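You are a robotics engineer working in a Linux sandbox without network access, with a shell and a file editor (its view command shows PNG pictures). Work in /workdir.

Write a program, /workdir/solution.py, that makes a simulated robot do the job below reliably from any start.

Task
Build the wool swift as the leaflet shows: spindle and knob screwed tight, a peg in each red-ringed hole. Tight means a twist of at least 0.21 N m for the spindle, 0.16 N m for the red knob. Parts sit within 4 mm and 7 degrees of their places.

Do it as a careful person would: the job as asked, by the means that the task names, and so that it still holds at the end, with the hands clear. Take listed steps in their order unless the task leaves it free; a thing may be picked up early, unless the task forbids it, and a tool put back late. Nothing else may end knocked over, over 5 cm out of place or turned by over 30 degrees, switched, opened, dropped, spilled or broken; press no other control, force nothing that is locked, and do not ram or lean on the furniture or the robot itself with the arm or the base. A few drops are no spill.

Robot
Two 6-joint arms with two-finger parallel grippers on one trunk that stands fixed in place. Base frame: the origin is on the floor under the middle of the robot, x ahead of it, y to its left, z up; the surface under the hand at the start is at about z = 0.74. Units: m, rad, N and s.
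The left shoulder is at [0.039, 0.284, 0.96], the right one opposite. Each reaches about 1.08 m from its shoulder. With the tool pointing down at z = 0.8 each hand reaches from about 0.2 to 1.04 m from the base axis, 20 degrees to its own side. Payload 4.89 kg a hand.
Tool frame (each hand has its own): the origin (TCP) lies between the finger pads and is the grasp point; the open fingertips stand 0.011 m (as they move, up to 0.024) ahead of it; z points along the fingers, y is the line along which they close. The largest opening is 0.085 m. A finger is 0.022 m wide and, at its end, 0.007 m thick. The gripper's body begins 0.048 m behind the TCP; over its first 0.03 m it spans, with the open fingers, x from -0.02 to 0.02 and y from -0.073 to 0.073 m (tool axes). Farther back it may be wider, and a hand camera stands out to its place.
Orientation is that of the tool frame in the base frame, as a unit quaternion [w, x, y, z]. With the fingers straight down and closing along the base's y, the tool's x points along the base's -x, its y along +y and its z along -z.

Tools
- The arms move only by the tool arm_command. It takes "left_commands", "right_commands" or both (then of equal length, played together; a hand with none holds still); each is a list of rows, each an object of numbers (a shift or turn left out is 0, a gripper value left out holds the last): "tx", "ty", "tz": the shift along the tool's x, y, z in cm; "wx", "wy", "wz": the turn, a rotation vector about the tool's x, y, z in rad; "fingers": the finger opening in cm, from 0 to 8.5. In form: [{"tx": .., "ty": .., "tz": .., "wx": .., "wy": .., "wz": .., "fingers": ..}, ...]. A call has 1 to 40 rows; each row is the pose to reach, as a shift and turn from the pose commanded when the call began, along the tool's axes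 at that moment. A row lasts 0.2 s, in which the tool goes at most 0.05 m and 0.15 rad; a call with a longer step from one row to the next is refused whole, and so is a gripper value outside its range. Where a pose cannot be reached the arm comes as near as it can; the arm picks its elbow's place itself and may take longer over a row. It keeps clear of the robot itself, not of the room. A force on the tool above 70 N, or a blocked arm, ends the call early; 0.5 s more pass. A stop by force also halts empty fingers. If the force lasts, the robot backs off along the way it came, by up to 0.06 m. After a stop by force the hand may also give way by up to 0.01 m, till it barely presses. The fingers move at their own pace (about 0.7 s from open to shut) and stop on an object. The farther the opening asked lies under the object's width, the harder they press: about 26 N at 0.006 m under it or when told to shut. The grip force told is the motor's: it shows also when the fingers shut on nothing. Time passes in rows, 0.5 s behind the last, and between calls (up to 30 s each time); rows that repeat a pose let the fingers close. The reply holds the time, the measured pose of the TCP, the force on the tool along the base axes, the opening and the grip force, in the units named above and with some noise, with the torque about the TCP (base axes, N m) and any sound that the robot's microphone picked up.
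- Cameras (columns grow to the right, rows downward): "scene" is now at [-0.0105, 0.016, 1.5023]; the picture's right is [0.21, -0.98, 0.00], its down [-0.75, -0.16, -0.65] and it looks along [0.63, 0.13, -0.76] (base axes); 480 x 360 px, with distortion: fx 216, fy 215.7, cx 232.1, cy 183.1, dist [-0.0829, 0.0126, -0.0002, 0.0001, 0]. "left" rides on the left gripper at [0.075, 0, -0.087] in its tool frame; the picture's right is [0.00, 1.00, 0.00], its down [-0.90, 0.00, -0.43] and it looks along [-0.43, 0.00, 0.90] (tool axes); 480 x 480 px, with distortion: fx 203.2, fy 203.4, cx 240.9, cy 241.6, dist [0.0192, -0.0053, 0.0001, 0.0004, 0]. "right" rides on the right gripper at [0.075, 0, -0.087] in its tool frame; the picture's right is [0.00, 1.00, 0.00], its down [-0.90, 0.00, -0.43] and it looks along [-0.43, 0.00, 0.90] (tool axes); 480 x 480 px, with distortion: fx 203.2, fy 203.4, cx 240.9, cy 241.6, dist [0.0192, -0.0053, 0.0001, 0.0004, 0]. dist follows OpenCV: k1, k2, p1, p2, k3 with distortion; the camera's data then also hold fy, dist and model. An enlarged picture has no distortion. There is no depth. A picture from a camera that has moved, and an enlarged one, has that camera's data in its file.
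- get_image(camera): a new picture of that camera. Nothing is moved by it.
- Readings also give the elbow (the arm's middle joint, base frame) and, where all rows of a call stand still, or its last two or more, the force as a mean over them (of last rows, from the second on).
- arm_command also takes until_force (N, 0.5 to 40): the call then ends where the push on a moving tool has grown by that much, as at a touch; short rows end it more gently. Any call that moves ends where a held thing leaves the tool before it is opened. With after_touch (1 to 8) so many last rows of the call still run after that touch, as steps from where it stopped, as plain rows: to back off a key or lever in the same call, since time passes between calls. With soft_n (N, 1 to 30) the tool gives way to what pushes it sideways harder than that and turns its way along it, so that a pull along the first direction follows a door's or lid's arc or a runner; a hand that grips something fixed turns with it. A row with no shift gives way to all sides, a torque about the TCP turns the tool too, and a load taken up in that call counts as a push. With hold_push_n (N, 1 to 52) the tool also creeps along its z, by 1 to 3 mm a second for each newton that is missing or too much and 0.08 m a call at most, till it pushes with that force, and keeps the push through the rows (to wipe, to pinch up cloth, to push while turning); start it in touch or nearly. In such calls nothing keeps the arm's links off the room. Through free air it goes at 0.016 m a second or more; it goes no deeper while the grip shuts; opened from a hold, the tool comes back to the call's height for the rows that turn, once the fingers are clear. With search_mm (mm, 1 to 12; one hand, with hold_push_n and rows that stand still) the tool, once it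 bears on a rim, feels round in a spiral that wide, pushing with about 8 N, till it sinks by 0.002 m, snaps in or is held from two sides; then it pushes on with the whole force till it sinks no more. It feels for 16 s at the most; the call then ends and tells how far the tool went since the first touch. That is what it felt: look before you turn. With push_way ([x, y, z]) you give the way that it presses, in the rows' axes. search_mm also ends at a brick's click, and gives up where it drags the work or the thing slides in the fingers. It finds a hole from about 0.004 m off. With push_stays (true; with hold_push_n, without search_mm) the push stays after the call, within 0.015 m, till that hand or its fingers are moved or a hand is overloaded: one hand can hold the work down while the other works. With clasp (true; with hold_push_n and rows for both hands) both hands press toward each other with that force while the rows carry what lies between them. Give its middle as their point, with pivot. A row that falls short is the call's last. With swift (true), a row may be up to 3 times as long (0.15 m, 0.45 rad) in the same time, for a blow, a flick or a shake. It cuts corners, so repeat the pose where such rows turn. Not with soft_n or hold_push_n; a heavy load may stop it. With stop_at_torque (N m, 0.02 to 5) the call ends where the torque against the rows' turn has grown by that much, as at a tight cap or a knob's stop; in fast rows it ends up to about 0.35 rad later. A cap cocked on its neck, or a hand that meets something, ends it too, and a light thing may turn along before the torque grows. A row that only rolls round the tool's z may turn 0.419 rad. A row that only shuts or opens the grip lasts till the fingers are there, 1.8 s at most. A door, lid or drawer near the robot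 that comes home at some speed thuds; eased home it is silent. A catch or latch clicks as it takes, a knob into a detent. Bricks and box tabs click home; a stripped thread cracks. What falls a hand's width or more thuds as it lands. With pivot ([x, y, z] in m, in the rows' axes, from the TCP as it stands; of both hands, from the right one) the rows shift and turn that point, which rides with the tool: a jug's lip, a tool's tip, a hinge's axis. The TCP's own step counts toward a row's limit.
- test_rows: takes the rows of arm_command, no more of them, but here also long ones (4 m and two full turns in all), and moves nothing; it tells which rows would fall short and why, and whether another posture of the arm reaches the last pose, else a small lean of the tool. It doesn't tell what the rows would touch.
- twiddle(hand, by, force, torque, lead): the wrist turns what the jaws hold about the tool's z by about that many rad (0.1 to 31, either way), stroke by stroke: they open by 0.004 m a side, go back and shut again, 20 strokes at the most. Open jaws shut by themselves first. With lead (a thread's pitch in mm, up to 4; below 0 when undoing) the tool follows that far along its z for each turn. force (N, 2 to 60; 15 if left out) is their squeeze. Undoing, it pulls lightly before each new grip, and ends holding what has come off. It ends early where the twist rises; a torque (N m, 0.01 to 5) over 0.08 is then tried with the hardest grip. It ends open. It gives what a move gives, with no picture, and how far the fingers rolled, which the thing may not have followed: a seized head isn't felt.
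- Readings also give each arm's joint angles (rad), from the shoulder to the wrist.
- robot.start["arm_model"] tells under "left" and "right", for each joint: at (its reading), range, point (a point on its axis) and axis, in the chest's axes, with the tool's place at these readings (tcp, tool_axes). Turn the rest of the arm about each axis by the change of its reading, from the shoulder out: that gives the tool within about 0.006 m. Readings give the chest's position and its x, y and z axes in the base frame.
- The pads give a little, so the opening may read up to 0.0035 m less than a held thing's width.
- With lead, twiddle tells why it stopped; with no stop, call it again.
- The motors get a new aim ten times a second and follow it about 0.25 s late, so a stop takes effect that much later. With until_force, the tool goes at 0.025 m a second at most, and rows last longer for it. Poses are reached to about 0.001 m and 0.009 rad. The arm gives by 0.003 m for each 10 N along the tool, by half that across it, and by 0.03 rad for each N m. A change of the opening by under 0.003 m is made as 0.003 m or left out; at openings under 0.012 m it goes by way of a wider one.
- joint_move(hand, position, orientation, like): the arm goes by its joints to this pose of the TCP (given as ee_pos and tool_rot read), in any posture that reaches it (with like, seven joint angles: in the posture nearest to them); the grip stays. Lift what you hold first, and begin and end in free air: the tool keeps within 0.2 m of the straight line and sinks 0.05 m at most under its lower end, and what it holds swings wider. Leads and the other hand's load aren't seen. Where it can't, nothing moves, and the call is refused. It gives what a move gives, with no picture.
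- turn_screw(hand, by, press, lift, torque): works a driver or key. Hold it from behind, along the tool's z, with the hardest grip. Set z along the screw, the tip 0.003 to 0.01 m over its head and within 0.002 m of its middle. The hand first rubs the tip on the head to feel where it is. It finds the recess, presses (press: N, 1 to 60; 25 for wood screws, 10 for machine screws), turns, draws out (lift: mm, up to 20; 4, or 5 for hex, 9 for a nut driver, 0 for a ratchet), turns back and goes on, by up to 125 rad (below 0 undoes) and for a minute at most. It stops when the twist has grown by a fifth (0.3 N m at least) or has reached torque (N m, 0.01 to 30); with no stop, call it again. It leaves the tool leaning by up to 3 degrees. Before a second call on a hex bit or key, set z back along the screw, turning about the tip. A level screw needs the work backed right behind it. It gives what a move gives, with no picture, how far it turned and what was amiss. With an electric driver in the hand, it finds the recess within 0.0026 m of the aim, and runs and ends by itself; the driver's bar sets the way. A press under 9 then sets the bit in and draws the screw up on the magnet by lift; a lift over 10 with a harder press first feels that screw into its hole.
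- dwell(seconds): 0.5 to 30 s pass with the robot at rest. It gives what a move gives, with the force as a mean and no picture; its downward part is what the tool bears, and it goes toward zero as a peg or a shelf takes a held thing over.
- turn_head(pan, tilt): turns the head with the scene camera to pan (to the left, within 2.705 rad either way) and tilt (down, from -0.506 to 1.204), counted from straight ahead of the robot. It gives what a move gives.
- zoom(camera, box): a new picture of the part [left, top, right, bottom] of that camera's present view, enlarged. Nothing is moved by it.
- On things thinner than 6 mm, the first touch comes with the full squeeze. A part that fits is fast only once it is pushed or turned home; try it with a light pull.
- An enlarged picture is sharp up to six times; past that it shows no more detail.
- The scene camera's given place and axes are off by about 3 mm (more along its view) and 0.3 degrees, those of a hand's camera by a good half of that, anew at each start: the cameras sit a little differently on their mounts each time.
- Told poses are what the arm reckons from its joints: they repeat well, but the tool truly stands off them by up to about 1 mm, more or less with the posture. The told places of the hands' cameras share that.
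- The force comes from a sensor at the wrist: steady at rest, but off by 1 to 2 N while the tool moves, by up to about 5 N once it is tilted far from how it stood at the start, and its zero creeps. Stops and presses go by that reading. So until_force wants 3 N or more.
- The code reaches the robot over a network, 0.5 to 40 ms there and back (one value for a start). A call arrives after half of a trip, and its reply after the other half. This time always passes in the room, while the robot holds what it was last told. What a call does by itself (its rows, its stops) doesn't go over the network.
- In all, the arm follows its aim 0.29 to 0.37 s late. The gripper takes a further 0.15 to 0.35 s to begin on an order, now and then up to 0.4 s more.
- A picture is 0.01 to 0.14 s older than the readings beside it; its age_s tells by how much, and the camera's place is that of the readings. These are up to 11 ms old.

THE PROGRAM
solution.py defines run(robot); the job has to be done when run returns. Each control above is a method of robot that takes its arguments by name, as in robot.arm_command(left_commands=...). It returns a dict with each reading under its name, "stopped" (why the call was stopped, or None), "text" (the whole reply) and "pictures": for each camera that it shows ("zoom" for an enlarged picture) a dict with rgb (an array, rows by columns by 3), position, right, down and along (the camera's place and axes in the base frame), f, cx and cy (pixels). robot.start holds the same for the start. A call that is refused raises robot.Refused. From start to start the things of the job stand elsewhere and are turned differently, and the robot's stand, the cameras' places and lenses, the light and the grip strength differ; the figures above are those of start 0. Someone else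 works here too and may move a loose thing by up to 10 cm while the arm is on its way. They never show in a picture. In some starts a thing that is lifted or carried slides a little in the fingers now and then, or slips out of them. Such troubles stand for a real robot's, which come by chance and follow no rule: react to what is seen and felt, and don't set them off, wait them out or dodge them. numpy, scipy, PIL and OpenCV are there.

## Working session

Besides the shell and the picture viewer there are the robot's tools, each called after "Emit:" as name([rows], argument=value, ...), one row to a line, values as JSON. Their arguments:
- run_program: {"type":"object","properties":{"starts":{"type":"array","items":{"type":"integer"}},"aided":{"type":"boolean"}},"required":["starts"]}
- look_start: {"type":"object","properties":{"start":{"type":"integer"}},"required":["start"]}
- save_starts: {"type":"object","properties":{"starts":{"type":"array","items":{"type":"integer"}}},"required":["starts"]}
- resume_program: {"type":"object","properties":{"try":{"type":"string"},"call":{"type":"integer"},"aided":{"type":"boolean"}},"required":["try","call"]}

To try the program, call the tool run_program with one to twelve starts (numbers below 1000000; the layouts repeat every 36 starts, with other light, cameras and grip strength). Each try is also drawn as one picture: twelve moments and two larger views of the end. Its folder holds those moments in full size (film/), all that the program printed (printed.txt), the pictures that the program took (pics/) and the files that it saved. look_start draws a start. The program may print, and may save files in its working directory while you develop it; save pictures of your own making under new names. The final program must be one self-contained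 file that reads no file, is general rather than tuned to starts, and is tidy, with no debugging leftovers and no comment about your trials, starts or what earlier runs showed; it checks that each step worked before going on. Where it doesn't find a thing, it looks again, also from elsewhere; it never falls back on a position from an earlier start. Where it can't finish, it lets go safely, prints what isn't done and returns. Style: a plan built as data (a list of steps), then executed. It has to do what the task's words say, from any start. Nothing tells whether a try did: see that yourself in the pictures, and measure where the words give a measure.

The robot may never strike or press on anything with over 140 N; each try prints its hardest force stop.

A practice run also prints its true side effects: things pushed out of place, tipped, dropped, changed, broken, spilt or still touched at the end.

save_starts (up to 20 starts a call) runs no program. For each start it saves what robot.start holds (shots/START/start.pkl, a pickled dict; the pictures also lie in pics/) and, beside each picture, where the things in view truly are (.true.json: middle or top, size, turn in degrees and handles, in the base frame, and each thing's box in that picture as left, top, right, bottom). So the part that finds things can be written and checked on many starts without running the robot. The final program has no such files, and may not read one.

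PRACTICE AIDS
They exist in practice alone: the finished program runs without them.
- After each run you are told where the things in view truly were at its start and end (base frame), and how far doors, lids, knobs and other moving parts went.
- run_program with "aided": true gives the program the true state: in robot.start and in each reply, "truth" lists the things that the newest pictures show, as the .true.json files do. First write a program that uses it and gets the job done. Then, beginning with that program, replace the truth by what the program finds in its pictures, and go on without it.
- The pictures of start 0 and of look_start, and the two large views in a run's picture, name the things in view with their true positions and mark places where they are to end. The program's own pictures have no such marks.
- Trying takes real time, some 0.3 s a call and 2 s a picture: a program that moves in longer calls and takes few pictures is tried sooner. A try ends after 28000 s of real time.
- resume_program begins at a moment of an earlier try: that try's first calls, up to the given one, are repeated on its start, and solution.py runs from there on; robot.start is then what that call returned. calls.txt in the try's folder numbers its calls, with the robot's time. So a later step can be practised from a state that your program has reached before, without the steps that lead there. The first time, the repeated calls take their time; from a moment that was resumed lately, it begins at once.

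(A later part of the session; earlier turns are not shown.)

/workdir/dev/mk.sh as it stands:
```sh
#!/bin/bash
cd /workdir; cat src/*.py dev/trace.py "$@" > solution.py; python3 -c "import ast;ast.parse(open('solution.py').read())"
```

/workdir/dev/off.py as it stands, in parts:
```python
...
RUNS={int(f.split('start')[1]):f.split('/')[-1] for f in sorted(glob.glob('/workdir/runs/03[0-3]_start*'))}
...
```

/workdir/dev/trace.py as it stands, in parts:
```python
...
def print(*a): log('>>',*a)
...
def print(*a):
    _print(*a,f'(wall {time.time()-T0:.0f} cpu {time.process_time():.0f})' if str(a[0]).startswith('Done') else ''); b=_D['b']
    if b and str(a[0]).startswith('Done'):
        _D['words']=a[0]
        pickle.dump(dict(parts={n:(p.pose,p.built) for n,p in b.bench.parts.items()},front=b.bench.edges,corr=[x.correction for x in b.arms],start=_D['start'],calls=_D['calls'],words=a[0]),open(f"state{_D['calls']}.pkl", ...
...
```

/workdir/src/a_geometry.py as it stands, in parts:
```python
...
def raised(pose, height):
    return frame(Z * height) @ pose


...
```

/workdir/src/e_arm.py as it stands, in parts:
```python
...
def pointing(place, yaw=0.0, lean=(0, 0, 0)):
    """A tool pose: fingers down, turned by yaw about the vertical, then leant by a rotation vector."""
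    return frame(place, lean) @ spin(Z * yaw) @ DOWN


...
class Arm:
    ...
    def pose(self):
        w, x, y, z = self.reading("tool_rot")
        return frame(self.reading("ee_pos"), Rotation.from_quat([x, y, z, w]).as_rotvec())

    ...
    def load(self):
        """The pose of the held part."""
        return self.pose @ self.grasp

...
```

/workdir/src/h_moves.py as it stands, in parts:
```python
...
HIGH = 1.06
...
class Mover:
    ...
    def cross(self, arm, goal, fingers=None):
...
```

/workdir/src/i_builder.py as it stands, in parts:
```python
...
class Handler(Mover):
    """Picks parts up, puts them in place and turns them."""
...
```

```bash
cd /workdir && cat src/i_builder.py src/j_plan.py; cat dev/trace.py
```

```text
# ---------------------------------------------------------------- handling the parts

@dataclass
class Seat:
    """Where a part belongs, in mm and degrees: on which part and where in its frame, how far it sinks
    from the first touch, how far it is then screwed down, and which further parts show the place."""
    on: str
    place: tuple
    yaw: float = 0.0
    depth: float = 0.0
    thread: float = 0.0
    marks: tuple = ()


@dataclass
class Screwing:
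    """How a part is screwed down: where it is held to spin it and to tighten it, how high its underside
    is on its axis in mm, and the twist in N m that makes it tight."""
    spin_hold: Hold
    tight_hold: Hold
    underside: float
    twist: float


LEAD = 1.25
TWIST_MARGIN = 0.17
PECKS = np.array([spin(Z * angle * DEG)[:3, 0] * radius * MM
                  for radius, angles in ((1.2, (0, 120, 240, 60, 180, 300)), (2.2, range(30, 1100, 108))) for angle in angles])


class Handler(Mover):
    """Picks parts up, puts them in place and turns them."""

    def __init__(self, robot):
        super().__init__(robot)
        self.planner = Planner(self.bench, self.arms)

    def take(self, part, goals):
        """Finds a part and picks it up. Tells the move that the grip was chosen for."""
        for _ in self.whereabouts(part):
            move = self.planner.plan(part, goals())
            if move is None:
                continue
            self.travel(move.arm, raised(move.tool, 0.05), move.opening)
            move = self.sees(move.arm, part) and self.planner.plan(part, goals())
            if move and self.grip(part, move):
                return move
        raise Trouble(f"the {part.name} was not found where a hand can take it")

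    def grip(self, part, move):
        """Comes down on a part, shuts the fingers and lifts it. Tells whether it was still there."""
        arm, planned = move.arm, inverse(move.tool) @ part.pose
        self.travel(arm, raised(move.tool, 0.03), move.opening)
        blocked = arm.feel(move.tool, step=4 * MM) and gap(arm.pose, move.tool) > 3 * MM
        if blocked or not self.sees(arm, part, 4):
            arm.move(raised(move.tool, 0.05))
            return False
        arm.shut_on(move.width, part.name)
        offset = (inverse(arm.pose) @ part.pose - planned)[:3, 3]
        arm.held, arm.grasp = part, frame(offset * (1, 0, 1)) @ planned
        arm.move(raised(arm.aim, 0.035), step=0.008)
        arm.check_load()
        return True

    def fetch(self, part, goals):
        """Picks a part up with a grip that suits its goal, setting it down and taking it anew if need be."""
        for _ in range(3):
            move = self.take(part, goals)
            if move.is_last:
                return move
            self.lay(move.arm, move.goal)
        raise Trouble(f"no good grip on the {part.name} was found")

    def lay(self, arm, goal):
        """Sets the held part down on the table."""
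        self.travel(arm, raised(goal, 0.03) @ inverse(arm.grasp))
        self.check_grasp(arm, self.close_up(arm, goal[:3, 3], 0.07))
        arm.feel(raised(goal, 0.012) @ inverse(arm.grasp), raised(goal, -0.012) @ inverse(arm.grasp))
        arm.check_load()
        if arm.load[2, 3] - goal[2, 3] > 8 * MM:
            raise Trouble(f"something is in the way of the {arm.held.name}")
        arm.held.pose = raised(arm.load, goal[2, 3] - arm.load[2, 3])
        self.let_go(arm)

    def let_go(self, arm):
        """Opens the fingers and rises until they are clear of the part and of the spindle."""
        arm.release()
        if arm is self.holder:
            self.holder = None
        arm.move(arm.within_reach(raised(arm.aim, max(self.bench.top_near(arm.pose) + 0.05 - arm.pose[2, 3], 0.03))),
                 step=0.015)

    def seat_pose(self, seat, height=0.0):
        """The pose of a part in its seat, or so many mm above it."""
        return self.bench[seat.on].pose @ frame(np.array(seat.place) * MM + Z * height * MM, Z * seat.yaw * DEG)

    def find_seat(self, arm, seat, cover=()):
        """Looks at a seat that some solids may cover, and notes exactly where it is. Tells the picture."""
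        marks = [self.bench[name] for name in (seat.on, *seat.marks)]
        centre = marks[0].pose[:3, 3]
        picture = self.close_up(arm, np.r_[self.seat_pose(seat)[:2, 3], centre[2]], 0.065)
        if arm.held:
            self.check_grasp(arm, picture)
        if not self.track(picture, marks, centre, ((4, 2), (4, 20), (12, 12)), cover):
            raise Trouble(f"the {seat.on} is not where it was")
        return picture

    def insert(self, arm, seat, turn):
        """Lowers the held part into its seat, looking again if it does not go in."""
        def tool(height):
            return self.seat_pose(seat, seat.thread + height) @ turn @ inverse(arm.grasp)

        self.travel(arm, tool(seat.depth + 14))
        for _ in range(3):
            self.find_seat(arm, seat)
            if gap(arm.pose, tool(seat.depth + 14)) > 6 * MM:
                self.travel(arm, tool(seat.depth + 14))
                self.find_seat(arm, seat)
            arm.settle(tool(seat.depth + 5))
            if self.lower(arm, tool(0), min(2.5, seat.depth / 2) * MM):
                return
            arm.move(tool(seat.depth + 14), step=0.005)
        raise Trouble(f"the {arm.held.name} does not go in")

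    def lower(self, arm, goal, slack):
        """Lowers the hand to a goal, coaxing its part on wherever it catches. Tells whether it got down."""
        beside, caught_at, tries = np.zeros(3), np.inf, None
        while beside is not None:
            arm.feel(frame(beside - Z * 3 * MM) @ goal, step=2 * MM)
            arm.check_load()
            height = arm.pose[2, 3] - goal[2, 3]
            if height < slack:
                return True
            if height < caught_at - 1.5 * MM:
                caught_at, tries = height, self.coax(arm, raised(goal, height), beside)
            beside = next(tries, None)
        return False

    @staticmethod
    def coax(arm, caught, beside):
        """Tries to free a part from a rim, and yields where to press next. A tip is lifted and set down close by.
        A bore is rubbed along a star with a light push, so that it passes over the middle of its shaft."""
        if arm.held.kind.has_tip:
            for peck in beside + PECKS:
                arm.play([frame(peck + Z * 2 * MM) @ caught] * 2)
                yield peck
            return
        for radius, first in ((1.2, 0), (2.2, 0), (1.6, 22)):
            star = [spin(Z * (first + 135 * tip) * DEG)[:3, 0] * radius * MM for tip in range(9)] + [beside]
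            arm.play([frame(point - Z * 1.2 * MM) @ caught for point in star for _ in range(2)])
            yield beside

    def confirm(self, arm, part, seat):
        """Looks whether a part is in its seat, and counts it as built if so."""
        seated = Part(part.name, part.kind, self.seat_pose(seat, seat.thread))
        picture = self.find_seat(arm, seat, seated.solids())
        goal = seated.pose = self.seat_pose(seat, seat.thread)
        if not self.track(picture, [seated], goal[:3, 3], ((4,),)) or gap(seated.pose, goal) > 2.5 * MM:
            raise Trouble(f"the {part.name} does not sit in its place")
        part.pose, part.built = goal, True

    def clasp(self, arm, tool, hold, name):
        """Comes down on a part that stays where it is, and shuts the fingers."""
        arm.settle(raised(tool, 0.03))
        if arm.feel(tool, step=3 * MM) and gap(arm.pose, tool) > 3 * MM:
            raise Trouble(f"the {arm.side} hand met something on its way to the {name}")
        arm.rest_moment = arm.moment(self.bench["lower foot"].pose[:3, 3])
        arm.shut_on(hold.width * MM, name)

    def steady(self):
        """The left hand takes the end of a foot, so that the swift cannot turn along."""
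        arm, feet = self.left, [self.bench["lower foot"], self.bench["upper foot"]]
        self.travel(arm, raised(self.planner.steadying(arm, feet), 0.05), FOOT_END.opening)
        if not self.track(self.close_up(arm, feet[0].pose[:3, 3], 0.11), feet, feet[0].pose[:3, 3], enough=0.4):
            raise Trouble("the feet are not where they were")
        tool = self.planner.steadying(arm, feet)
        self.travel(arm, raised(tool, 0.035))
        self.holder = arm
        self.clasp(arm, tool, FOOT_END, "foot")

    def clasp_to_turn(self, part, seat, hold, underside, tilts):
        """The right hand takes a screwed part."""
        arm, planned_at = self.right, part.pose[:3, 3]
        tool = self.planner.turning(arm, part, hold, underside, tilts, self.obstacles(arm, part))
        self.travel(arm, raised(tool, self.bench.top_near(part.pose) + 0.04 - tool[2, 3]), hold.opening)
        self.find_seat(arm, seat)
        self.clasp(arm, frame(part.pose[:3, 3] - planned_at) @ tool, hold, part.name)

    def spin_down(self, part, seat):
        """Spins a part in the right hand's fingers with a light grip, until the twist rises or it should be down.
        Tells whether it is about down."""
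        seated = self.seat_pose(seat)[2, 3]
        turns = max((part.pose[2, 3] - seated) / (LEAD * MM) + 0.5, 1.5)
        while turns > 0.05:
            reply = self.link.call("twiddle", hand="right", by=min(turns * 2 * np.pi, 30.0), force=15, lead=LEAD)
            self.right.lose_aim()
            rolled = reply["fingers rolled"] / (2 * np.pi)
            turns -= rolled
            part.pose = raised(part.pose, -min(rolled * LEAD * MM, part.pose[2, 3] - seated))
            if reply["stopped"] or rolled < 0.02:
                break
        return part.pose[2, 3] - seated < 1.5 * MM

    def tighten(self, part, twist):
        """Turns the gripped part in small steps until it resists with well over the twist, or the stroke ends.
        Tells whether it took the twist."""
        arm, centre = self.right, part.pose[:3, 3]
        start, felt, taken = arm.aim, 0.0, 0.0
        for angle in spread(0, STROKE, 3 * DEG)[1:]:
            arm.play([turned_about(start, centre, -Z * angle)])
            before, felt = felt, arm.moment(centre) - arm.rest_moment
            taken = max(taken, min(before, felt))
            if taken > twist + TWIST_MARGIN:
                break
        return taken > twist + TWIST_MARGIN / 3

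    def lay_aside(self, arm):
        part = arm.held
        part.pose = arm.load
        rise = self.bench.top_near(part.pose, part) + 0.015 - part.skin()[:, 2].min()
        arm.move(raised(arm.aim, max(rise, 0.01)), step=0.006)
        self.lay(arm, self.planner.aside(arm))

    def free(self, arm):
        """Empties a hand. Its part goes to a free place on the table or, failing that, gently onto what is under it."""
        part = arm.held
        if part and arm.is_loaded and succeeds(self.lay_aside, arm):
            return
        if arm.held:
            if arm.is_loaded:
                arm.feel(raised(arm.aim, TABLE - 0.01 - carry(arm.load, part.kind.shape.skin)[:, 2].min()))
            part.lose(arm.load)
        self.let_go(arm)

    def recover(self):
        """Frees both hands after a trouble, and looks where the swift now stands. Tells whether they are free."""
        arms = sorted((self.right, self.left), key=lambda each: each.held is None)
        are_free = all([any(succeeds(self.free, arm) for _ in range(3)) for arm in arms])
        if are_free and self.bench["lower foot"].built:
            succeeds(self.find_swift)
        return are_free


class Builder(Handler):
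    """The skills that the plan's steps call."""

    def survey(self):
        pictures = []
        for views in SURVEYS:
            pictures += self.overview(views)
            missing = self.bench.read_survey(pictures)
            if not missing:
                return
        raise Trouble(f"not found: {', '.join(missing)}")

    def found(self, name):
        """Lays the first part at a site with room for the whole swift."""
        part = self.bench[name]
        site = self.bench.choose_site(self.left, self.right)
        move = self.fetch(part, lambda: alike(part.kind, site))
        self.lay(move.arm, move.goal)
        if not self.sees(move.arm, part):
            raise Trouble(f"the {name} does not lie where it was put")
        part.built = True

    def calibrate(self, name):
        """Finds how each hand's camera sits, from views of one part with the wrist rolled differently."""
        part = self.bench[name]
        for arm in sorted(self.arms, key=lambda each: gap(each.pose, part.pose)):
            above = arm.overhead(part.pose[:3, 3] + Z * 0.085)
            pictures = []
            for roll in (-135, -45, 45, 135):
                self.travel(arm, above @ spin(Z * roll * DEG), fingers=85 * MM)
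                pictures.append(self.close_up(arm, part.pose[:3, 3], 0.11))
            arm.correction = mount_correction(pictures, part.kind.shape, part.pose, self.bench.solids(part))
        if not self.sees(arm, part):
            raise Trouble(f"the {name} is not where it was")

    def fit(self, name, seat):
        """Puts a part in its seat, and checks that it stays there."""
        part = self.bench[name]
        lost_there = part.pose is None and np.linalg.norm((part.lost_at - self.seat_pose(seat))[:2, 3]) < 0.04
        if lost_there and succeeds(self.confirm, self.hover(self.seat_pose(seat)), part, seat):
            return
        move = self.fetch(part, lambda: alike(part.kind, self.seat_pose(seat, seat.thread)))
        self.insert(move.arm, seat, inverse(self.seat_pose(seat, seat.thread)) @ move.goal)
        self.let_go(move.arm)
        part.lose(part.pose)
        self.confirm(move.arm, part, seat)

    def screw(self, name, seat, how):
        """Screws a part down and tightens it, while the other hand holds the feet."""
        part, is_tight = self.bench[name], False
        self.steady()
        for _ in range(4):
            self.clasp_to_turn(part, seat, how.spin_hold, how.underside, TILTS[:1])
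            is_down = self.spin_down(part, seat)
            self.let_go(self.right)
            if is_down:
                tilts = TILTS[:1] if how.tight_hold is how.spin_hold else TILTS[:5]
                self.clasp_to_turn(part, seat, how.tight_hold, how.underside, tilts)
                is_tight = self.tighten(part, how.twist)
                self.let_go(self.right)
            if is_tight:
                part.pose = self.seat_pose(seat)
                return self.let_go(self.holder)
        raise Trouble(f"the {name} does not get tight")

    def align(self, name, seat):
        """Turns the swift's arms back to their angle over the feet, if they have spun."""
        bar = self.bench[name]
        on_arms = Seat(name, (0, 0, 0), marks=("pale arm",))
        for _ in range(3):
            arm = self.hover(bar.pose)
            self.find_seat(arm, on_arms)
            error = wrapped(bearing(self.seat_pose(seat)[:3, 0]) - bearing(bar.pose[:3, 0]), np.pi)
            if abs(error) < 3 * DEG:
                return
            arm, tool = self.planner.swinging(bar, error)
            self.travel(arm, raised(tool, 0.035), ARM_SIDE.opening)
            self.clasp(arm, tool, ARM_SIDE, name)
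            arm.play([turned_about(tool, bar.pose[:3, 3], Z * angle) for angle in spread(0, error, 1.5 * DEG)])
            self.bench.shift(bar, turned_about(np.eye(4), bar.pose[:3, 3], Z * error))
            self.let_go(arm)
        raise Trouble("the arms do not stay at their angle")

    def withdraw(self):
        for arm in self.arms:
            self.park(arm)


# ---------------------------------------------------------------- the plan

BASE = ("upper foot", "spindle")
CROSS = ("dark arm", "spindle")
SPINDLE_SEAT = Seat("upper foot", (0, 0, 20), 0, 13.5, 7.5, ("lower foot",))
ARM_SEAT = Seat("lower foot", (0, 0, 67), 45, 40, 0, BASE)
KNOB_SEAT = Seat("pale arm", (0, 0, 32), 0, 3.7, 7.7, CROSS)
KNOB_RIM = KNOB.holds[0]
PLAN = [
    ("find the parts", Builder.survey),
    ("lay the lower foot, notch up", Builder.found, "lower foot"),
    ("check the cameras", Builder.calibrate, "lower foot"),
    ("lay the upper foot across it", Builder.fit, "upper foot", Seat("lower foot", (0, 0, 0), 90, 13)),
    ("stand the spindle in the feet", Builder.fit, "spindle", SPINDLE_SEAT),
    ("screw the spindle tight", Builder.screw, "spindle", SPINDLE_SEAT, Screwing(Hold(30, 8, 12), Hold(1.5, 32, 12), -6, 0.21)),
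    ("slide on the wooden spacer", Builder.fit, "spacer", Seat("lower foot", (0, 0, 38), 0, 71, 0, BASE)),
    ("slide on the bearing ring", Builder.fit, "bearing ring", Seat("lower foot", (0, 0, 53.5), 0, 49, 0, BASE)),
    ("slide on the dark arm, notch up", Builder.fit, "dark arm", ARM_SEAT),
    ("lay the pale arm across it", Builder.fit, "pale arm", Seat("dark arm", (0, 0, 0), 90, 31, 0, ("spindle",))),
    ("slide on the brass collar", Builder.fit, "collar", Seat("pale arm", (0, 0, 13.5), 0, 22, 0, CROSS)),
    ("set the red knob on the spindle", Builder.fit, "knob", KNOB_SEAT),
    ("screw the knob tight", Builder.screw, "knob", KNOB_SEAT, Screwing(KNOB_RIM, KNOB_RIM, -12.5, 0.16)),
    ("set the arms between the feet", Builder.align, "dark arm", ARM_SEAT),
    ("put in the first peg", Builder.fit, "peg 1", Seat("dark arm", (RED_RING, 0, 9), 0, 15)),
    ("put in the second peg", Builder.fit, "peg 2", Seat("dark arm", (-RED_RING, 0, 9), 0, 15)),
    ("put in the third peg", Builder.fit, "peg 3", Seat("pale arm", (RED_RING, 0, 9), 0, 15)),
    ("put in the fourth peg", Builder.fit, "peg 4", Seat("pale arm", (-RED_RING, 0, 9), 0, 15)),
    ("check the arms' angle", Builder.align, "dark arm", ARM_SEAT),
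    ("move the hands clear", Builder.withdraw),
]
TRIES = 4


def carry_out(builder, skill, arguments):
    """Tries a step several times, freeing the hands after each trouble. Tells whether it was done."""
    for _ in range(TRIES):
        if succeeds(skill, builder, *arguments):
            return True
        if not builder.recover():
            break
    return False


def run(robot):
    builder = Builder(robot)
    for number, (words, skill, *arguments) in enumerate(PLAN):
        if not carry_out(builder, skill, arguments):
            print(f"Not done: {'; '.join(step[0] for step in PLAN[number:])}.")
            succeeds(builder.withdraw)
            return
        print(f"Done: {words}.")


# ---- development tracing
import pickle,traceback,time
np.set_printoptions(precision=4,suppress=True,linewidth=200)
LOG=open('log.txt','w'); T0=time.time(); _D={'n':0,'link':None,'calls':0,'b':None}
def log(*a):
    l=_D['link']; LOG.write(f"[{_D['calls']} {l.state['time_s'] if l else 0:.0f}s] "+' '.join(map(str,a))+'\n'); LOG.flush()
def print(*a): log('>>',*a)
def mm(v): return '('+' '.join(f'{x*1000:.1f}' for x in np.atleast_1d(v))+')'
def dg(v): return '('+' '.join(f'{x/DEG:.1f}' for x in np.atleast_1d(v))+')'
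TN={'spacer':'wooden spacer','collar':'brass collar','knob':'red knob'}
def terr(part,pose=None):
    pose=part.pose if pose is None else pose
    T=[t for t in _D['link'].state.get('truth') or [] if t['name']==TN.get(part.name,part.name.split(' ')[0] if part.kind is PEG else part.name)]
    if not T or pose is None: return ''
    c=carry(pose,Z*(0.025 if part.kind is SPINDLE else 0.0345 if part.kind is PEG else 0))
    t=min(T,key=lambda t:np.linalg.norm(c-t['centre']))
    return 'err'+mm(c-t['centre'])+(f" yaw{wrapped(bearing(pose[:3,0])-t['yaw']*DEG,np.pi)/DEG:.1f}" if not part.kind.is_round else '')+(f" tilt{t['tilt']}" if t['tilt'] else '')
def wrap(cls,name):
    def deco(f):
        g=getattr(cls,name); setattr(cls,name,lambda *a,**k:f(g,*a,**k))
    return deco
@wrap(Link,'call')
def _(g,s,control,**k):
    _D['link']=s; r=g(s,control,**k); _D['calls']+=1
    if r.get('stopped') and 'changed by as much' not in r['stopped']: log('  STOP',control,r['stopped'][:150])
    for line in r['text'].split('\n'):
        if line.strip() and 'of its own' not in line and not line.startswith(('time_s','left_','right_','chest','head pan','stopped','fingers rolled','strokes','right joints','left joints')) and line[:25] not in _D.setdefault('said',[])[-1:]: _D['said'].append(line[:25] if control in('zoom','dwell') else ''); log('  TEXT',line[:150])
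    if control=='twiddle': log('  twiddle',round(k['by'],1),r['text'].split('head pan')[1][22:].replace('\n',' | ')[:200],'z',r['right_ee_pos'][2])
    return r
@wrap(Arm,'zoom')
def _(g,s,box):
    p=g(s,box); _D['n']+=1; p.n=_D['n']
    pickle.dump(dict(n=len([f for f in _D.setdefault('z',[])]),told=p.told,pose=p.pose,focal=p.focal,centre=p.centre,rgb=cv2.imencode('.png',s.link.state['pictures']['zoom']['rgb'])[1],tool=s.pose,opening=s.opening,side=s.side,grasp=s.grasp,held=s.held and s.held.name,parts={n:(q.pose,q.built) for n,q in _D['b'].bench.parts.items()},truth=s.link.state.get('truth')),open(f'p{p.n:03d}.pkl','wb')); return p
_match=match; LAST=[]
def match(pictures,bodies,others,centre,wide,fine):
    f=_match(pictures,bodies,others,centre,wide,fine); f.dims=wide; LAST.append((f,bodies,others,centre)); return f
def overlay(picture,tag):
    if not hasattr(picture,'ov'):
        picture.ov=np.ascontiguousarray(cv2.resize((np.clip(picture.rgb,0,1)*255).astype(np.uint8),None,fx=1.5,fy=1.5,interpolation=cv2.INTER_CUBIC)[:,:,::-1]); picture.fn=f"ov{picture.n:03d}.jpg"; picture.ty=0
    f,bodies,others,centre=max(LAST,key=lambda e:e[0].support)
    v=EdgeProfiles(picture,[(s,f.motion@p) for s,p in bodies],others,MM)
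    if len(v.points):
        off,tr=v.nearest(0.3*MM)
        for px,t in zip(v.pixels,tr): cv2.circle(picture.ov,tuple(np.rint(((px+0.5)*1.5-0.5)*8).astype(int).tolist()),10,(0,255,0) if t>0.25 else (0,0,255),-1,cv2.LINE_AA,3)
    picture.ty+=18; cv2.putText(picture.ov,f'{tag} {f.support:.2f}',(4,picture.ty+10),0,0.55,(255,0,255),2); cv2.imwrite(picture.fn,picture.ov,[1,85]); return picture.fn[:-4]
@wrap(Mover,'track')
def _(g,s,picture,parts,centre,*a,**k):
    LAST.clear(); r=g(s,picture,parts,centre,*a,**k); f=best_of(e[0] for e in LAST)
    log('  track',overlay(picture,parts[0].name),parts[0].name,'OK' if r else 'NO',f'{f.support:.2f}/{f.strokes}',mm(carry(f.motion,centre)-centre),dg(turn_of(f.motion)[2]),terr(parts[0]),'' if r else f'colour {colour_share([picture],parts[0].kind,f.motion@parts[0].pose,s.bench.solids(*parts)):.2f}'); return r
@wrap(Mover,'check_grasp')
def _(g,s,arm,picture):
    LAST.clear(); before=arm.grasp
    try: g(s,arm,picture)
    finally: log('  grasp',overlay(picture,'held'),arm.held.name,*[f'{e[0].support:.2f}/{e[0].strokes}' for e in LAST],mm((arm.grasp-before)[:3,3]),dg(turn_of(arm.grasp@inverse(before))),terr(arm.held,arm.load))
@wrap(Arm,'feel')
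def _(g,s,*w,**k):
    r=g(s,*w,**k); log('  feel',s.side[0],k.get('force',4),'hit' if r else 'free',mm((s.pose-w[-1])[:3,3]),'F',np.round(s.reading('contact_force')).astype(int)); return r
@wrap(Arm,'settle')
def _(g,s,goal):
    c=_D['calls']; g(s,goal); e=inverse(goal)@s.pose
    if _D['calls']-c>1: log('  settle',_D['calls']-c,mm(e[:3,3]),dg(turn_of(e)))
@wrap(Arm,'shut_on')
def _(g,s,*a):
    try: g(s,*a)
    finally: log('  shut',s.side[0],mm(s.opening),s.reading('grasp_force'))
def yaws(): return ' '.join(f"{t['name']}:{t['yaw']:.0f}/{t['centre'][2]}" for t in _D['link'].state.get('truth') or [] if t['name'] in('spindle','red knob','lower foot','dark arm'))
FELT=[]
@wrap(Arm,'moment')
def _(g,s,c):
    r=g(s,c); FELT.append(r-s.rest_moment); return r
@wrap(Handler,'tighten')
def _(g,s,*a):
    FELT.clear(); y=yaws(); r=g(s,*a); log('  tighten',r,f'zero {s.right.rest_moment:.2f}',' '.join(f'{x*100:.0f}' for x in FELT),'|',y,'->',yaws()); return r
@wrap(Bench,'shift')
def _(g,s,part,moved):
    d=carry(moved,part.pose[:3,3])-part.pose[:3,3]
    if np.linalg.norm(d)>0.012: log('  MOVED',part.name,mm(d),dg(turn_of(moved)[2]))
    g(s,part,moved)
@wrap(Planner,'plan')
def _(g,s,part,*a):
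    m=g(s,part,*a)
    if m is None: log('  plan NONE',part.name,np.round(part.pose[:3,3],3)); return m
    log('  plan',part.name,f"{m.arm.side[0]} w{m.width*1000:.0f}/{m.opening*1000:.0f} lean{angle_between(m.tool[:3,2],-Z)/DEG:.0f} yaw{bearing(-m.tool[:3,0])/DEG:.0f}",np.round(part.pose[:3,3],3),'' if m.is_last else f'VIA {np.round(m.goal[:2,3],2)}'); return m
@wrap(Bench,'spot')
def _(g,s,pictures,part,lifts=(0,),near=None):
    t=time.process_time(); r=g(s,pictures,part,lifts,near)
    if len(lifts)>1: log('  spot',part.name,f'p{pictures[0].n}-{pictures[-1].n} {time.process_time()-t:.0f}s',*[f'{np.round(p[:3,3],3)} {terr(part,p)};' for p in r[:2]],'' if r else [(t['centre'],t['tilt']) for t in _D['link'].state.get('truth') or [] if t['name'].split()[-1] in part.name])
    return r
@wrap(Mover,'sees')
def _(g,s,arm,part,*a):
    r=g(s,arm,part,*a)
    if LAST and len(getattr(LAST[-1][0],'dims',[]))>4: log('  loose',part.name,r,f'{LAST[-1][0].support:.2f}',f'tilt {angle_between(part.pose[:3,2],Z)/DEG:.0f}',terr(part))
    return r
_mc=mount_correction
def mount_correction(*a):
    c=_mc(*a); log('  mount',mm(c[:3,3]),np.round(turn_of(c)/DEG,2)); return c
@wrap(Handler,'__init__')
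def _(g,s,robot):
    R=globals().get('RESUME')
    if R:
        now=dict(robot.start); first=R['start']
        class Old: start=first
        g(s,Old); s.link.robot=robot; s.link.state.update(now); [x.lose_aim() for x in s.arms]; _D['calls']=R['calls']; s.bench.edges=R['front'] if isinstance(R['front'],tuple) else (R['front'],-0.45,0.8); _D['start']=first
        for n,(p,built) in R['parts'].items(): s.bench[n].pose,s.bench[n].built=p,built
        for n,p in R.get('lost',{}).items(): s.bench[n].lose(p)
        _D['words']=R['words']
        for x,c in zip(s.arms,R['corr']): x.correction=c
        del PLAN[:[f'Done: {p[0]}.' for p in PLAN].index(R['words'])+1]
    else:
        g(s,robot); st={k:v for k,v in robot.start.items() if k!='truth'}
        st['pictures']={k:{**{kk:vv for kk,vv in v.items() if kk!='truth'},'rgb':np.zeros_like(v['rgb'])} for k,v in st['pictures'].items() if k!='scene'}; _D['start']=st
    _D['b']=s
    if globals().get('UNTIL'): del PLAN[[UNTIL in p[0] for p in PLAN].index(True)+1:]
_print=print
def print(*a):
    _print(*a,f'(wall {time.time()-T0:.0f} cpu {time.process_time():.0f})' if str(a[0]).startswith('Done') else ''); b=_D['b']
    if b and str(a[0]).startswith('Done'):
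        _D['words']=a[0]
        pickle.dump(dict(parts={n:(p.pose,p.built) for n,p in b.bench.parts.items()},front=b.bench.edges,corr=[x.correction for x in b.arms],start=_D['start'],calls=_D['calls'],words=a[0]),open(f"state{_D['calls']}.pkl",'wb'))
_run=run
def run(robot):
    try: _run(robot)
    except Exception:
        log('CRASH','\n'.join(l for l in traceback.format_exc().split('\n') if 'lambda' not in l and '^^' not in l and 'File' not in l)[-700:])
    import builtins; LL=open('log.txt').read().strip().split('\n'); builtins.print(sum('>> Trouble' in l for l in LL),'troubles;',LL[-1][:160])
```

```bash
cd /workdir && cat dev/fake.py | head -60; cat dev/off.py; ls runs | tail -8; ls runs/036_start15 | head -30; cat dev/resume.sh
```

```text
from off import *
class FakeLink:
    def __init__(s,n): s.state=pickle.load(open(f'/workdir/shots/{n}/start.pkl','rb'))
def arms_of(n):
    l=FakeLink(n); return [Arm(l,x) for x in('left','right')]
NAMES={'parts board':'parts board','lower foot':'lower foot','upper foot':'upper foot','dark arm':'dark arm','pale arm':'pale arm','spindle':'spindle','spacer':'wooden spacer','bearing ring':'bearing ring','collar':'brass collar','knob':'red knob'}
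def desc(m):
    t=m.tool; 
    return f"{m.arm.side[0]} w{m.width*1000:.0f}/{m.opening*1000:.0f} lean{angle_between(t[:3,2],-Z)/DEG:.0f}"+('' if m.is_last else f' VIA {np.round(m.goal[:2,3],2)}')
import glob,pickle,json,sys,time
import numpy as np
np.set_printoptions(precision=4,suppress=True,linewidth=200)
def source():
    return ''.join(open(f).read() for f in sorted(glob.glob('/workdir/src/*.py')))
G={'__name__':'__main__'}
exec(compile(source(),'solution','exec'),G)
globals().update({k:v for k,v in G.items() if not k.startswith('__')})
def truth(s):
    T={}
    for f in glob.glob(f'/workdir/shots/{s}/pics/*.true.json'):
        for t in json.load(open(f))['things']: T[(t['name'],tuple(t['centre']))]=t
    return list(T.values())
def survey(s):
    out=pickle.load(open(f'/workdir/runs/007_start{s}/survey.pkl','rb'))
    return [Picture(d,np.eye(4),[x.moved(p) for x in hand_solids(w)]) for side,d,p,w in out]
STARTS=[1,2,3,4,5,6,8,10,12,14,16,17]
def u8(a): return (np.clip(a,0,1)*255).astype(np.uint8)
def save(p,im): cv2.imwrite(p,np.ascontiguousarray(im[:,:,::-1]))
def vstack(ims):
    w=max(i.shape[1] for i in ims); return np.vstack([np.pad(i,((0,4),(0,w-i.shape[1]),(0,0))) for i in ims])
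def hstack(ims):
    h=max(i.shape[0] for i in ims); return np.hstack([np.pad(i,((0,h-i.shape[0]),(0,4),(0,0))) for i in ims])
def grid(ims,c): return vstack([hstack(ims[i:i+c]) for i in range(0,len(ims),c)])
from PIL import Image
def data_of(run,n):
    f=glob.glob(f'/workdir/runs/{run}*/pics/{n:03d}_zoom.json')[0]
    d=json.load(open(f)); d['rgb']=np.array(Image.open(f[:-5]+'.png').convert('RGB')); return d
def draw(picture,bodies,others=(),k=1.5,base=None):
    im=np.ascontiguousarray(cv2.resize(u8(picture.rgb),None,fx=k,fy=k,interpolation=cv2.INTER_CUBIC)) if base is None else base
    v=EdgeProfiles(picture,bodies,others,MM); off,tr=v.nearest(0.3*MM)
    for px,t in zip(v.pixels,tr): cv2.circle(im,tuple(np.rint(((px+0.5)*k-0.5)*8).astype(int).tolist()),10,(0,255,0) if t>0.25 else (255,0,0),-1,cv2.LINE_AA,3)
    return im
def mm(v): return '('+' '.join(f'{x*1000:.1f}' for x in np.atleast_1d(v))+')'
def dg(v): return '('+' '.join(f'{x/DEG:.2f}' for x in np.atleast_1d(v))+')'
def shot(run,n):
    d=pickle.load(open(glob.glob(f'/workdir/runs/{run}*/p{n:03d}.pkl')[0],'rb')); t=d['told']
    P=Picture(dict(position=t[:3,3],right=t[:3,0],down=t[:3,1],along=t[:3,2],f=d['focal'],cx=d['centre'][0],cy=d['centre'][1],rgb=cv2.imdecode(d['rgb'],1)),inverse(t)@d['pose'],[s.moved(d['tool']) for s in hand_solids(d['opening'])])
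    P.d=d; P.bench=Bench()
    for k,(p,b) in d['parts'].items(): P.bench[k].pose,P.bench[k].built=p,b
    return P
RUNS={int(f.split('start')[1]):f.split('/')[-1] for f in sorted(glob.glob('/workdir/runs/03[0-3]_start*'))}
def shot(run,n):
    d=pickle.load(open((glob.glob(f'/workdir/runs/{run}/p{n:03d}.pkl') or glob.glob(f'/workdir/runs/{run}*/p{n:03d}.pkl'))[0],'rb')); t=d['told']; c=inverse(t)@d['pose']
    P=Picture(dict(position=t[:3,3],right=t[:3,0],down=t[:3,1],along=t[:3,2],f=d['focal'],cx=d['centre'][0],cy=d['centre'][1],rgb=cv2.imdecode(d['rgb'],1)),None if np.allclose(d['pose'],t) else c,[s.moved(d['tool']) for s in hand_solids(d['opening'])])
    P.d=d; P.bench=Bench()
    for k,(p,b) in d['parts'].items(): P.bench[k].pose,P.bench[k].built=p,b
    return P
034_start15
034_start18
035_start15
035_start18
035_start37
035_start38
036_start15
036_start18
calls.txt
film
film.png
log.txt
ov009.jpg
ov010.jpg
ov015.jpg
ov016.jpg
ov017.jpg
ov018.jpg
ov027.jpg
ov028.jpg
ov029.jpg
ov034.jpg
ov043.jpg
ov054.jpg
ov055.jpg
ov060.jpg
ov061.jpg
ov066.jpg
ov067.jpg
ov068.jpg
ov069.jpg
ov070.jpg
ov071.jpg
ov072.jpg
ov077.jpg
ov082.jpg
ov083.jpg
ov084.jpg
#!/bin/bash
# resume.sh RUN CALLS [extra files]
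cd /workdir; f=$(ls runs/$1*/state$2.pkl); shift; shift
python3 - "$f" > /tmp/resume_state.py <<'P'
import sys,pickle,zlib,base64,numpy as np
st=pickle.load(open(sys.argv[1],'rb'))
st['start']['pictures']={k:{**v,'rgb':np.zeros_like(v['rgb'])} for k,v in st['start']['pictures'].items()}
print("import zlib,base64\nRESUME=pickle.loads(zlib.decompress(base64.b64decode(%r)))"%base64.b64encode(zlib.compress(pickle.dumps(st))))
P
dev/mk.sh /tmp/resume_state.py "$@"
```

```bash
cd /workdir/dev && cat > p1.py <<'E'
from off import *
import types
run='033_start19' if glob.glob('/workdir/runs/033_start19') else RUNS[16]
print(run)
st=pickle.load(open(sorted(glob.glob(f'/workdir/runs/{run}/state*.pkl'))[0],'rb'))
class R:
    Refused=ValueError
    start=st['start']
n=0
for f in sorted(glob.glob(f'/workdir/runs/{run}/p*.pkl')):
    d=pickle.load(open(f,'rb'))
    if not d['held']: prev=d; continue
    if prev['held']: continue
    h=Handler(R); h.bench.edges=(0.33,-0.45,0.8)
    for k,(p,b) in d['parts'].items(): h.bench[k].pose,h.bench[k].built=p,b
    arm=getattr(h,d['side']); other=h.left if arm is h.right else h.right
    def put(a,pose,w):
        q=Rotation.from_matrix(pose[:3,:3]).as_quat(); h.link.state[f'{a.side}_ee_pos']=pose[:3,3]; h.link.state[f'{a.side}_tool_rot']=[q[3],*q[:3]]; h.link.state[f'{a.side}_grip_width']=w; a.aim=pose
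    put(other,pointing((0.4,0.65*other.outward,HIGH)),0.085)
    put(arm,raised(prev['tool'],0.035),d['opening']); arm.held=h.bench[d['held']]; arm.grasp=d['grasp']
    got=[]
    arm.move=lambda *w,**k: got.extend(w)
    t=time.time(); h.cross(arm,d['tool']); 
    print(d['held'],f'{time.time()-t:.1f}s',np.round(arm.pose[:3,3],3),*[np.round(w[:3,3],3) for w in got])
    prev=d
E
python3 p1.py
```

```text
033_start19
lower foot 0.0s [0.656 0.215 0.798] [0.656 0.215 0.798] [0.496 0.149 0.798] [0.496 0.149 0.793]
upper foot 0.4s [ 0.749 -0.01   0.799] [ 0.749 -0.01   0.799] [0.669 0.022 0.799] [0.669 0.022 0.824] [0.48  0.096 0.824] [0.48  0.096 0.791]
spindle 0.7s [0.845 0.148 0.799] [0.845 0.148 0.824] [0.568 0.14  0.824] [0.568 0.14  0.874] [0.45  0.137 0.874] [0.45  0.137 0.849]
spacer 0.2s [ 0.606 -0.157  0.824] [ 0.606 -0.157  0.824] [0.505 0.043 0.824] [0.505 0.043 0.916] [0.462 0.13  0.916] [0.462 0.13  0.891]
bearing ring 0.1s [ 0.581 -0.092  0.823] [ 0.581 -0.092  0.823] [0.496 0.064 0.823] [0.496 0.064 0.914] [0.46  0.131 0.914] [0.46  0.131 0.889]
dark arm 1.4s [0.693 0.574 0.8  ] [0.693 0.574 0.825] [0.582 0.368 0.825] [0.582 0.368 0.916] [0.47  0.162 0.916] [0.47  0.162 0.89 ]
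pale arm 0.9s [0.828 0.37  0.8  ] [0.828 0.37  0.906] [0.512 0.116 0.906] [0.512 0.116 0.88 ]
collar 0.9s [ 0.525 -0.152  0.824] [ 0.525 -0.152  0.824] [ 0.506 -0.067  0.824] [ 0.506 -0.067  0.915] [0.46  0.13  0.915] [0.46 0.13 0.89]
knob 0.9s [ 0.67  -0.165  0.824] [ 0.67  -0.165  0.824] [ 0.566 -0.017  0.824] [ 0.566 -0.017  0.916] [0.462 0.131 0.916] [0.462 0.131 0.891]
peg 1 1.7s [ 0.731 -0.164  0.884] [ 0.731 -0.164  0.969] [0.505 0.276 0.969] [0.505 0.276 0.944]
peg 2 0.6s [ 0.735 -0.103  0.884] [ 0.735 -0.103  0.909] [ 0.515 -0.039  0.909] [ 0.515 -0.039  0.968] [ 0.421 -0.012  0.968] [ 0.421 -0.012  0.943]
peg 3 1.5s [ 0.785 -0.167  0.884] [ 0.785 -0.167  0.909] [0.552 0.004 0.909] [0.552 0.004 0.967] [0.319 0.175 0.967] [0.319 0.175 0.942]
peg 4 0.8s [ 0.79  -0.107  0.884] [ 0.79  -0.107  0.909] [ 0.698 -0.008  0.909] [ 0.698 -0.008  0.969] [0.607 0.091 0.969] [0.607 0.091 0.944]
```

```bash
cd /workdir && echo "ONLY=['knob','peg 1','peg 2','peg 3','peg 4']; SEED=1" > /tmp/only.py && dev/mk.sh /tmp/only.py dev/drop.py && tail -30 solution.py | head -8
```

```text
        log('CRASH','\n'.join(l for l in traceback.format_exc().split('\n') if 'lambda' not in l and '^^' not in l and 'File' not in l)[-700:])
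    import builtins; LL=open('log.txt').read().strip().split('\n'); builtins.print(sum('>> Trouble' in l for l in LL),'troubles;',LL[-1][:160])
ONLY=['knob','peg 1','peg 2','peg 3','peg 4']; SEED=1

# ---- development: provoked drops
import random
DROPPED=set(); ONLY=globals().get('ONLY'); SEED=globals().get('SEED',0)
@wrap(Arm,'move')
```

Emit:
run_program(starts=[37,38], aided=true)

```text
start 37: the program ran to its end; ended at 2464 s after 920 calls; force stops 0; side effects: swift peg on the floor; picture: runs/037_start37/film.png
truly, at the start (base frame, m): lower foot middle [0.813, 0.265, 0.753], turned -166.0 degrees; upper foot middle [0.719, 0.091, 0.753], turned -34.0 degrees; wooden spacer middle [0.669, -0.144, 0.775], turned -90.0 degrees; bearing ring middle [0.638, -0.082, 0.768], turned -90.0 degrees; dark arm middle [0.878, 0.43, 0.749], turned 9.0 degrees; pale arm middle [0.822, 0.638, 0.749], turned 5.0 degrees; brass collar middle [0.589, -0.145, 0.768], turned -90.0 degrees; peg middle [0.848, -0.081, 0.798], turned -90.0 degrees; peg middle [0.849, -0.141, 0.798], turned -90.0 degrees; peg middle [0.793, -0.081, 0.798], turned -90.0 degrees; peg middle [0.794, -0.141, 0.798], turned -90.0 degrees; spindle middle [0.842, -0.254, 0.753], turned -178.0 degrees; red knob middle [0.734, -0.146, 0.776], turned -90.0 degrees; parts board middle [0.713, -0.112, 0.752], turned -90.0 degrees
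truly, at the end (base frame, m): lower foot middle [0.495, 0.129, 0.753], turned 134.0 degrees; upper foot middle [0.495, 0.129, 0.753], turned 44.0 degrees; dark arm middle [0.495, 0.129, 0.82], turned 1.0 degrees; pale arm middle [0.495, 0.129, 0.82], turned -89.0 degrees; brass collar middle [0.495, 0.129, 0.833], turned -41.0 degrees; peg middle [0.47, 0.021, 0.009], turned -114.0 degrees; peg middle [0.536, 0.234, 0.764], turned 161.0 degrees; peg middle [0.122, -0.118, 0.055], turned -55.0 degrees; peg middle [0.345, 0.126, 0.863], turned -117.0 degrees; red knob middle [0.495, 0.129, 0.852], turned -114.0 degrees; sieve plate middle [0.66, -0.83, 0.752], turned -90.0 degrees; lavender basket middle [0.72, -0.745, 0.775], turned -90.0 degrees
22 troubles; [920 2464s] >> Done: move the hands clear. (wall 4392 cpu 1764)

start 38: the program ran to its end; ended at 1092 s after 391 calls; force stops 0; side effects: none; picture: runs/037_start38/film.png
truly, at the start (base frame, m): lower foot middle [0.874, 0.146, 0.753], turned -99.0 degrees; upper foot middle [0.749, 0.161, 0.753], turned 106.0 degrees; wooden spacer middle [0.699, -0.274, 0.775], turned -96.0 degrees; bearing ring middle [0.676, -0.209, 0.768], turned -96.0 degrees; dark arm middle [0.692, 0.367, 0.749], turned 171.0 degrees; pale arm middle [0.821, 0.487, 0.749], turned -5.0 degrees; brass collar middle [0.62, -0.265, 0.768], turned -96.0 degrees; peg middle [0.885, -0.231, 0.798], turned -96.0 degrees; peg middle [0.879, -0.29, 0.798], turned -96.0 degrees; peg middle [0.83, -0.225, 0.798], turned -96.0 degrees; peg middle [0.824, -0.285, 0.798], turned -96.0 degrees; spindle middle [0.846, -0.09, 0.753], turned -24.0 degrees; red knob middle [0.764, -0.283, 0.776], turned -96.0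 degrees; parts board middle [0.747, -0.247, 0.752], turned -96.0 degrees
truly, at the end (base frame, m): lower foot middle [0.507, 0.115, 0.753], turned -136.0 degrees; upper foot middle [0.507, 0.116, 0.753], turned 134.0 degrees; wooden spacer middle [0.507, 0.116, 0.791], turned -76.0 degrees; bearing ring middle [0.507, 0.115, 0.806], turned -75.0 degrees; dark arm middle [0.507, 0.115, 0.82], turned 89.0 degrees; pale arm middle [0.507, 0.115, 0.82], turned -2.0 degrees; brass collar middle [0.507, 0.115, 0.833], turned -60.0 degrees; peg middle [0.885, -0.231, 0.798], turned -96.0 degrees; peg middle [0.879, -0.29, 0.798], turned -96.0 degrees; peg middle [0.83, -0.225, 0.798], turned -96.0 degrees; peg middle [0.824, -0.285, 0.798], turned -96.0 degrees; spindle middle [0.507, 0.115, 0.798], turned 111.0 degrees; red knob middle [0.661, 0.049, 0.757], turned 150.0 degrees
4 troubles; [390 1087s] >> Not done: set the red knob on the spindle; screw the knob tight; set the arms between the feet; put in the first peg; put in the second peg; put
```

```bash
cd /workdir && grep -n "DROP" runs/037_start3*/log.txt; awk '/DROP/{f=1} f' runs/037_start38/log.txt | cut -c1-230 | head -70
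```

```text
runs/037_start37/log.txt:145:[229 686s] DROP knob 0.34 [0.565 0.046 0.837]
runs/037_start37/log.txt:240:[408 1337s] DROP peg 1 0.11 [ 0.757 -0.074  0.884]
runs/037_start37/log.txt:272:[491 1526s] DROP peg 2 0.27 [0.57  0.024 0.824]
runs/037_start37/log.txt:327:[618 1843s] DROP peg 3 0.71 [0.523 0.246 0.882]
runs/037_start37/log.txt:359:[667 1942s] DROP peg 4 0.61 [ 0.529 -0.028  0.883]
runs/037_start38/log.txt:143:[228 693s] DROP knob 0.59 [0.567 0.023 0.903]
[228 693s] DROP knob 0.59 [0.567 0.023 0.903]
[228 693s] >> Trouble: TEST. 
[240 717s]   track ov062 lower foot OK 0.87/150 (0.0 1.8 -0.1) (-0.0) err(-2.2 0.8 0.0) yaw-0.2 
[240 717s] >> Looking for the knob. 
[247 732s]   spot knob p63-66 9s [ 0.59  -0.065  0.752] err(-4.1 -0.3 -4.5) tilt90; [ 0.594 -0.067  0.752] err(0.2 -2.4 -4.5) tilt90; 
[247 732s]   plan knob l w34/50 lean0 yaw-30 [ 0.59  -0.065  0.752] 
[250 754s]   track ov067 knob NO 0.54/71 (6.4 -3.0 -0.1) (0.0) err(-4.1 -0.3 -4.5) tilt90 colour 1.00
[250 754s]   loose knob True 0.74 tilt 34 err(-3.2 0.0 3.8) tilt90
[250 754s]   plan knob l w34/50 lean0 yaw-26 [ 0.591 -0.065  0.761] 
[252 759s]   feel l 4 free (0.2 0.2 0.1) F [0 0 0]
[253 759s]   track ov068 knob OK 0.83/60 (-1.0 0.8 -0.1) (8.0) err(-4.2 0.8 3.8) tilt90 
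[254 761s]   shut l (25.2) 40.3
[254 761s] >> Trouble: the fingers did not shut on the knob as they should. 
[266 781s]   track ov073 lower foot OK 0.80/148 (0.0 -0.1 0.0) (0.0) err(-2.2 0.7 0.0) yaw-0.2 
[266 781s]   plan knob l w34/50 lean0 yaw-18 [ 0.59  -0.064  0.761] 
[268 784s]   track ov074 knob NO 0.55/68 (-7.2 0.8 0.3) (-3.1) err(3.8 -1.2 3.8) tilt90 colour 1.00
[268 784s]   loose knob False 0.65 tilt 34 err(3.8 -1.2 3.8) tilt90
[268 784s] >> Looking for the knob. 
[275 800s]   spot knob p75-78 10s [ 0.584 -0.065  0.756] err(-1.7 -2.2 -1.0) tilt90; [ 0.585 -0.062  0.752] err(-1.1 0.7 -4.5) tilt90; 
[275 800s]   plan knob l w34/50 lean36 yaw59 [ 0.584 -0.065  0.756] 
[278 823s]   track ov079 knob OK 0.98/55 (0.5 3.0 -1.0) (5.8) err(-1.2 0.8 -1.0) tilt90 
[278 823s]   plan knob l w34/50 lean36 yaw65 [ 0.585 -0.062  0.756] 
[280 828s]   feel l 4 free (0.0 -0.4 0.4) F [1 0 1]
[281 828s]   track ov080 knob OK 0.88/55 (0.4 -0.1 -1.5) (0.3) err(-0.8 0.7 -1.0) tilt90 
[282 830s]   shut l (33.5) 40.9
[285 840s]   grasp ov081 knob 1.00/43 (0.4 -0.2 0.2) (0.0 -2.3 -0.0) err(1.1 0.2 -0.7)
[285 840s]   track ov081 pale arm OK 0.95/333 (-0.1 0.5 -0.4) (-0.5) err(-2.1 2.0 -0.0) yaw0.3 
[288 844s]   settle 3 (-0.1 0.0 -0.2) (-0.0 0.1 0.2)
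[289 846s]   feel l 4 hit (0.1 -0.2 6.5) F [0 0 2]
[291 852s]   feel l 4 hit (0.3 0.4 6.6) F [0 0 2]
[293 858s]   feel l 4 hit (0.4 -0.8 5.8) F [3 0 2]
[295 863s]   feel l 4 hit (0.2 -0.1 5.7) F [2 0 3]
[297 865s]   grasp ov082 knob 1.00/44 (0.1 0.2 0.2) (-0.1 -0.4 0.1) err(0.9 -0.2 -0.9) tilt3
[297 865s]   track ov082 pale arm OK 0.95/333 (-1.5 0.9 -0.4) (-0.0) err(-2.6 1.9 -0.0) yaw0.2 
[300 869s]   settle 3 (0.1 0.3 0.3) (-0.1 -0.2 -0.1)
[301 871s]   feel l 4 hit (0.3 -0.0 6.4) F [0 0 2]
[303 877s]   feel l 4 hit (-0.0 -0.2 6.4) F [0 0 2]
[305 882s]   feel l 4 hit (0.7 -0.1 5.6) F [1 0 2]
[307 888s]   feel l 4 hit (0.2 -0.0 5.6) F [1 0 2]
[309 890s]   grasp ov083 knob 1.00/44 (-0.2 0.1 0.3) (-0.0 0.2 0.0) err(0.9 -0.7 -0.6) tilt2
[309 890s]   track ov083 pale arm OK 0.95/332 (-1.3 0.6 -0.5) (0.0) err(-1.9 1.5 -0.0) yaw0.2 
[311 893s]   feel l 4 hit (-0.5 0.3 6.3) F [0 0 2]
[313 898s]   feel l 4 hit (1.4 -0.7 5.6) F [3 0 2]
[315 904s]   feel l 4 hit (-0.1 0.1 4.9) F [3 0 3]
[317 910s]   feel l 4 hit (-0.8 0.7 5.6) F [1 0 2]
[318 912s] >> Trouble: the knob does not go in. 
[321 926s]   grasp ov084 knob 0.96/48 (-1.0 -1.2 0.4) (-0.0 -1.4 0.0) err(-0.7 0.7 -2.8) tilt89
[322 930s]   feel l 4 hit (0.5 -0.3 10.5) F [1 0 1]
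[334 952s]   track ov089 lower foot OK 0.80/145 (-2.1 0.8 -0.1) (0.1) err(-2.2 1.5 0.0) yaw-0.1 
[334 952s]   plan knob l w34/50 lean36 yaw-120 [0.661 0.05  0.756] 
[336 959s]   track ov090 knob OK 0.89/55 (-2.0 1.2 -0.5) (0.1) err(-2.4 1.9 -1.0) tilt90 
[336 959s]   plan knob l w34/50 lean36 yaw-120 [0.659 0.051 0.756] 
[338 965s]   feel l 4 free (-0.2 0.3 -0.8) F [1 0 0]
[339 965s]   track ov091 knob OK 0.96/55 (0.9 -0.5 -2.2) (-0.6) err(-1.4 1.4 -1.0) tilt90 
[340 967s]   shut l (33.5) 41.6
[343 977s]   grasp ov092 knob 1.00/44 (0.1 0.1 0.3) (0.1 -1.0 -0.1) err(1.1 -0.0 -0.1) tilt1
[343 977s]   track ov092 pale arm OK 0.84/336 (0.2 0.7 -0.4) (-0.0) err(-1.8 1.9 -0.0) yaw0.3 
[345 980s]   settle 2 (0.1 0.3 -0.3) (0.1 0.3 -0.0)
[346 982s]   feel l 4 hit (-0.1 0.5 6.4) F [0 1 2]
[348 988s]   feel l 4 hit (1.3 -0.4 5.3) F [ 2 -1  2]
[350 993s]   feel l 4 hit (-0.7 -0.1 6.3) F [1 0 2]
[352 999s]   feel l 4 hit (0.1 -0.0 6.6) F [1 0 3]
[354 1000s]   grasp ov093 knob 1.00/43 (-0.2 -0.5 0.3) (0.1 0.0 -0.1) err(1.4 -0.6 -0.7) tilt1
[354 1000s]   track ov093 pale arm OK 0.97/335 (-0.4 0.1 -0.4) (-0.0) err(-2.2 2.0 -0.0) yaw0.3 
[356 1004s]   feel l 4 hit (-0.5 0.2 6.2) F [0 1 3]
[358 1010s]   feel l 4 hit (0.1 -0.1 6.3) F [0 1 2]
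[360 1015s]   feel l 4 hit (0.1 0.3 6.3) F [0 0 2]
[362 1021s]   feel l 4 hit (-0.6 -0.3 6.6) F [1 0 3]
[364 1023s]   grasp ov094 knob 1.00/43 (0.0 0.0 0.2) (0.0 -0.3 -0.1) err(1.5 -1.3 -0.8) tilt1
[364 1023s]   track ov094 pale arm OK 0.84/338 (0.2 -0.2 -0.6) (0.1) err(-2.0 1.8 -0.0) yaw0.4 
```

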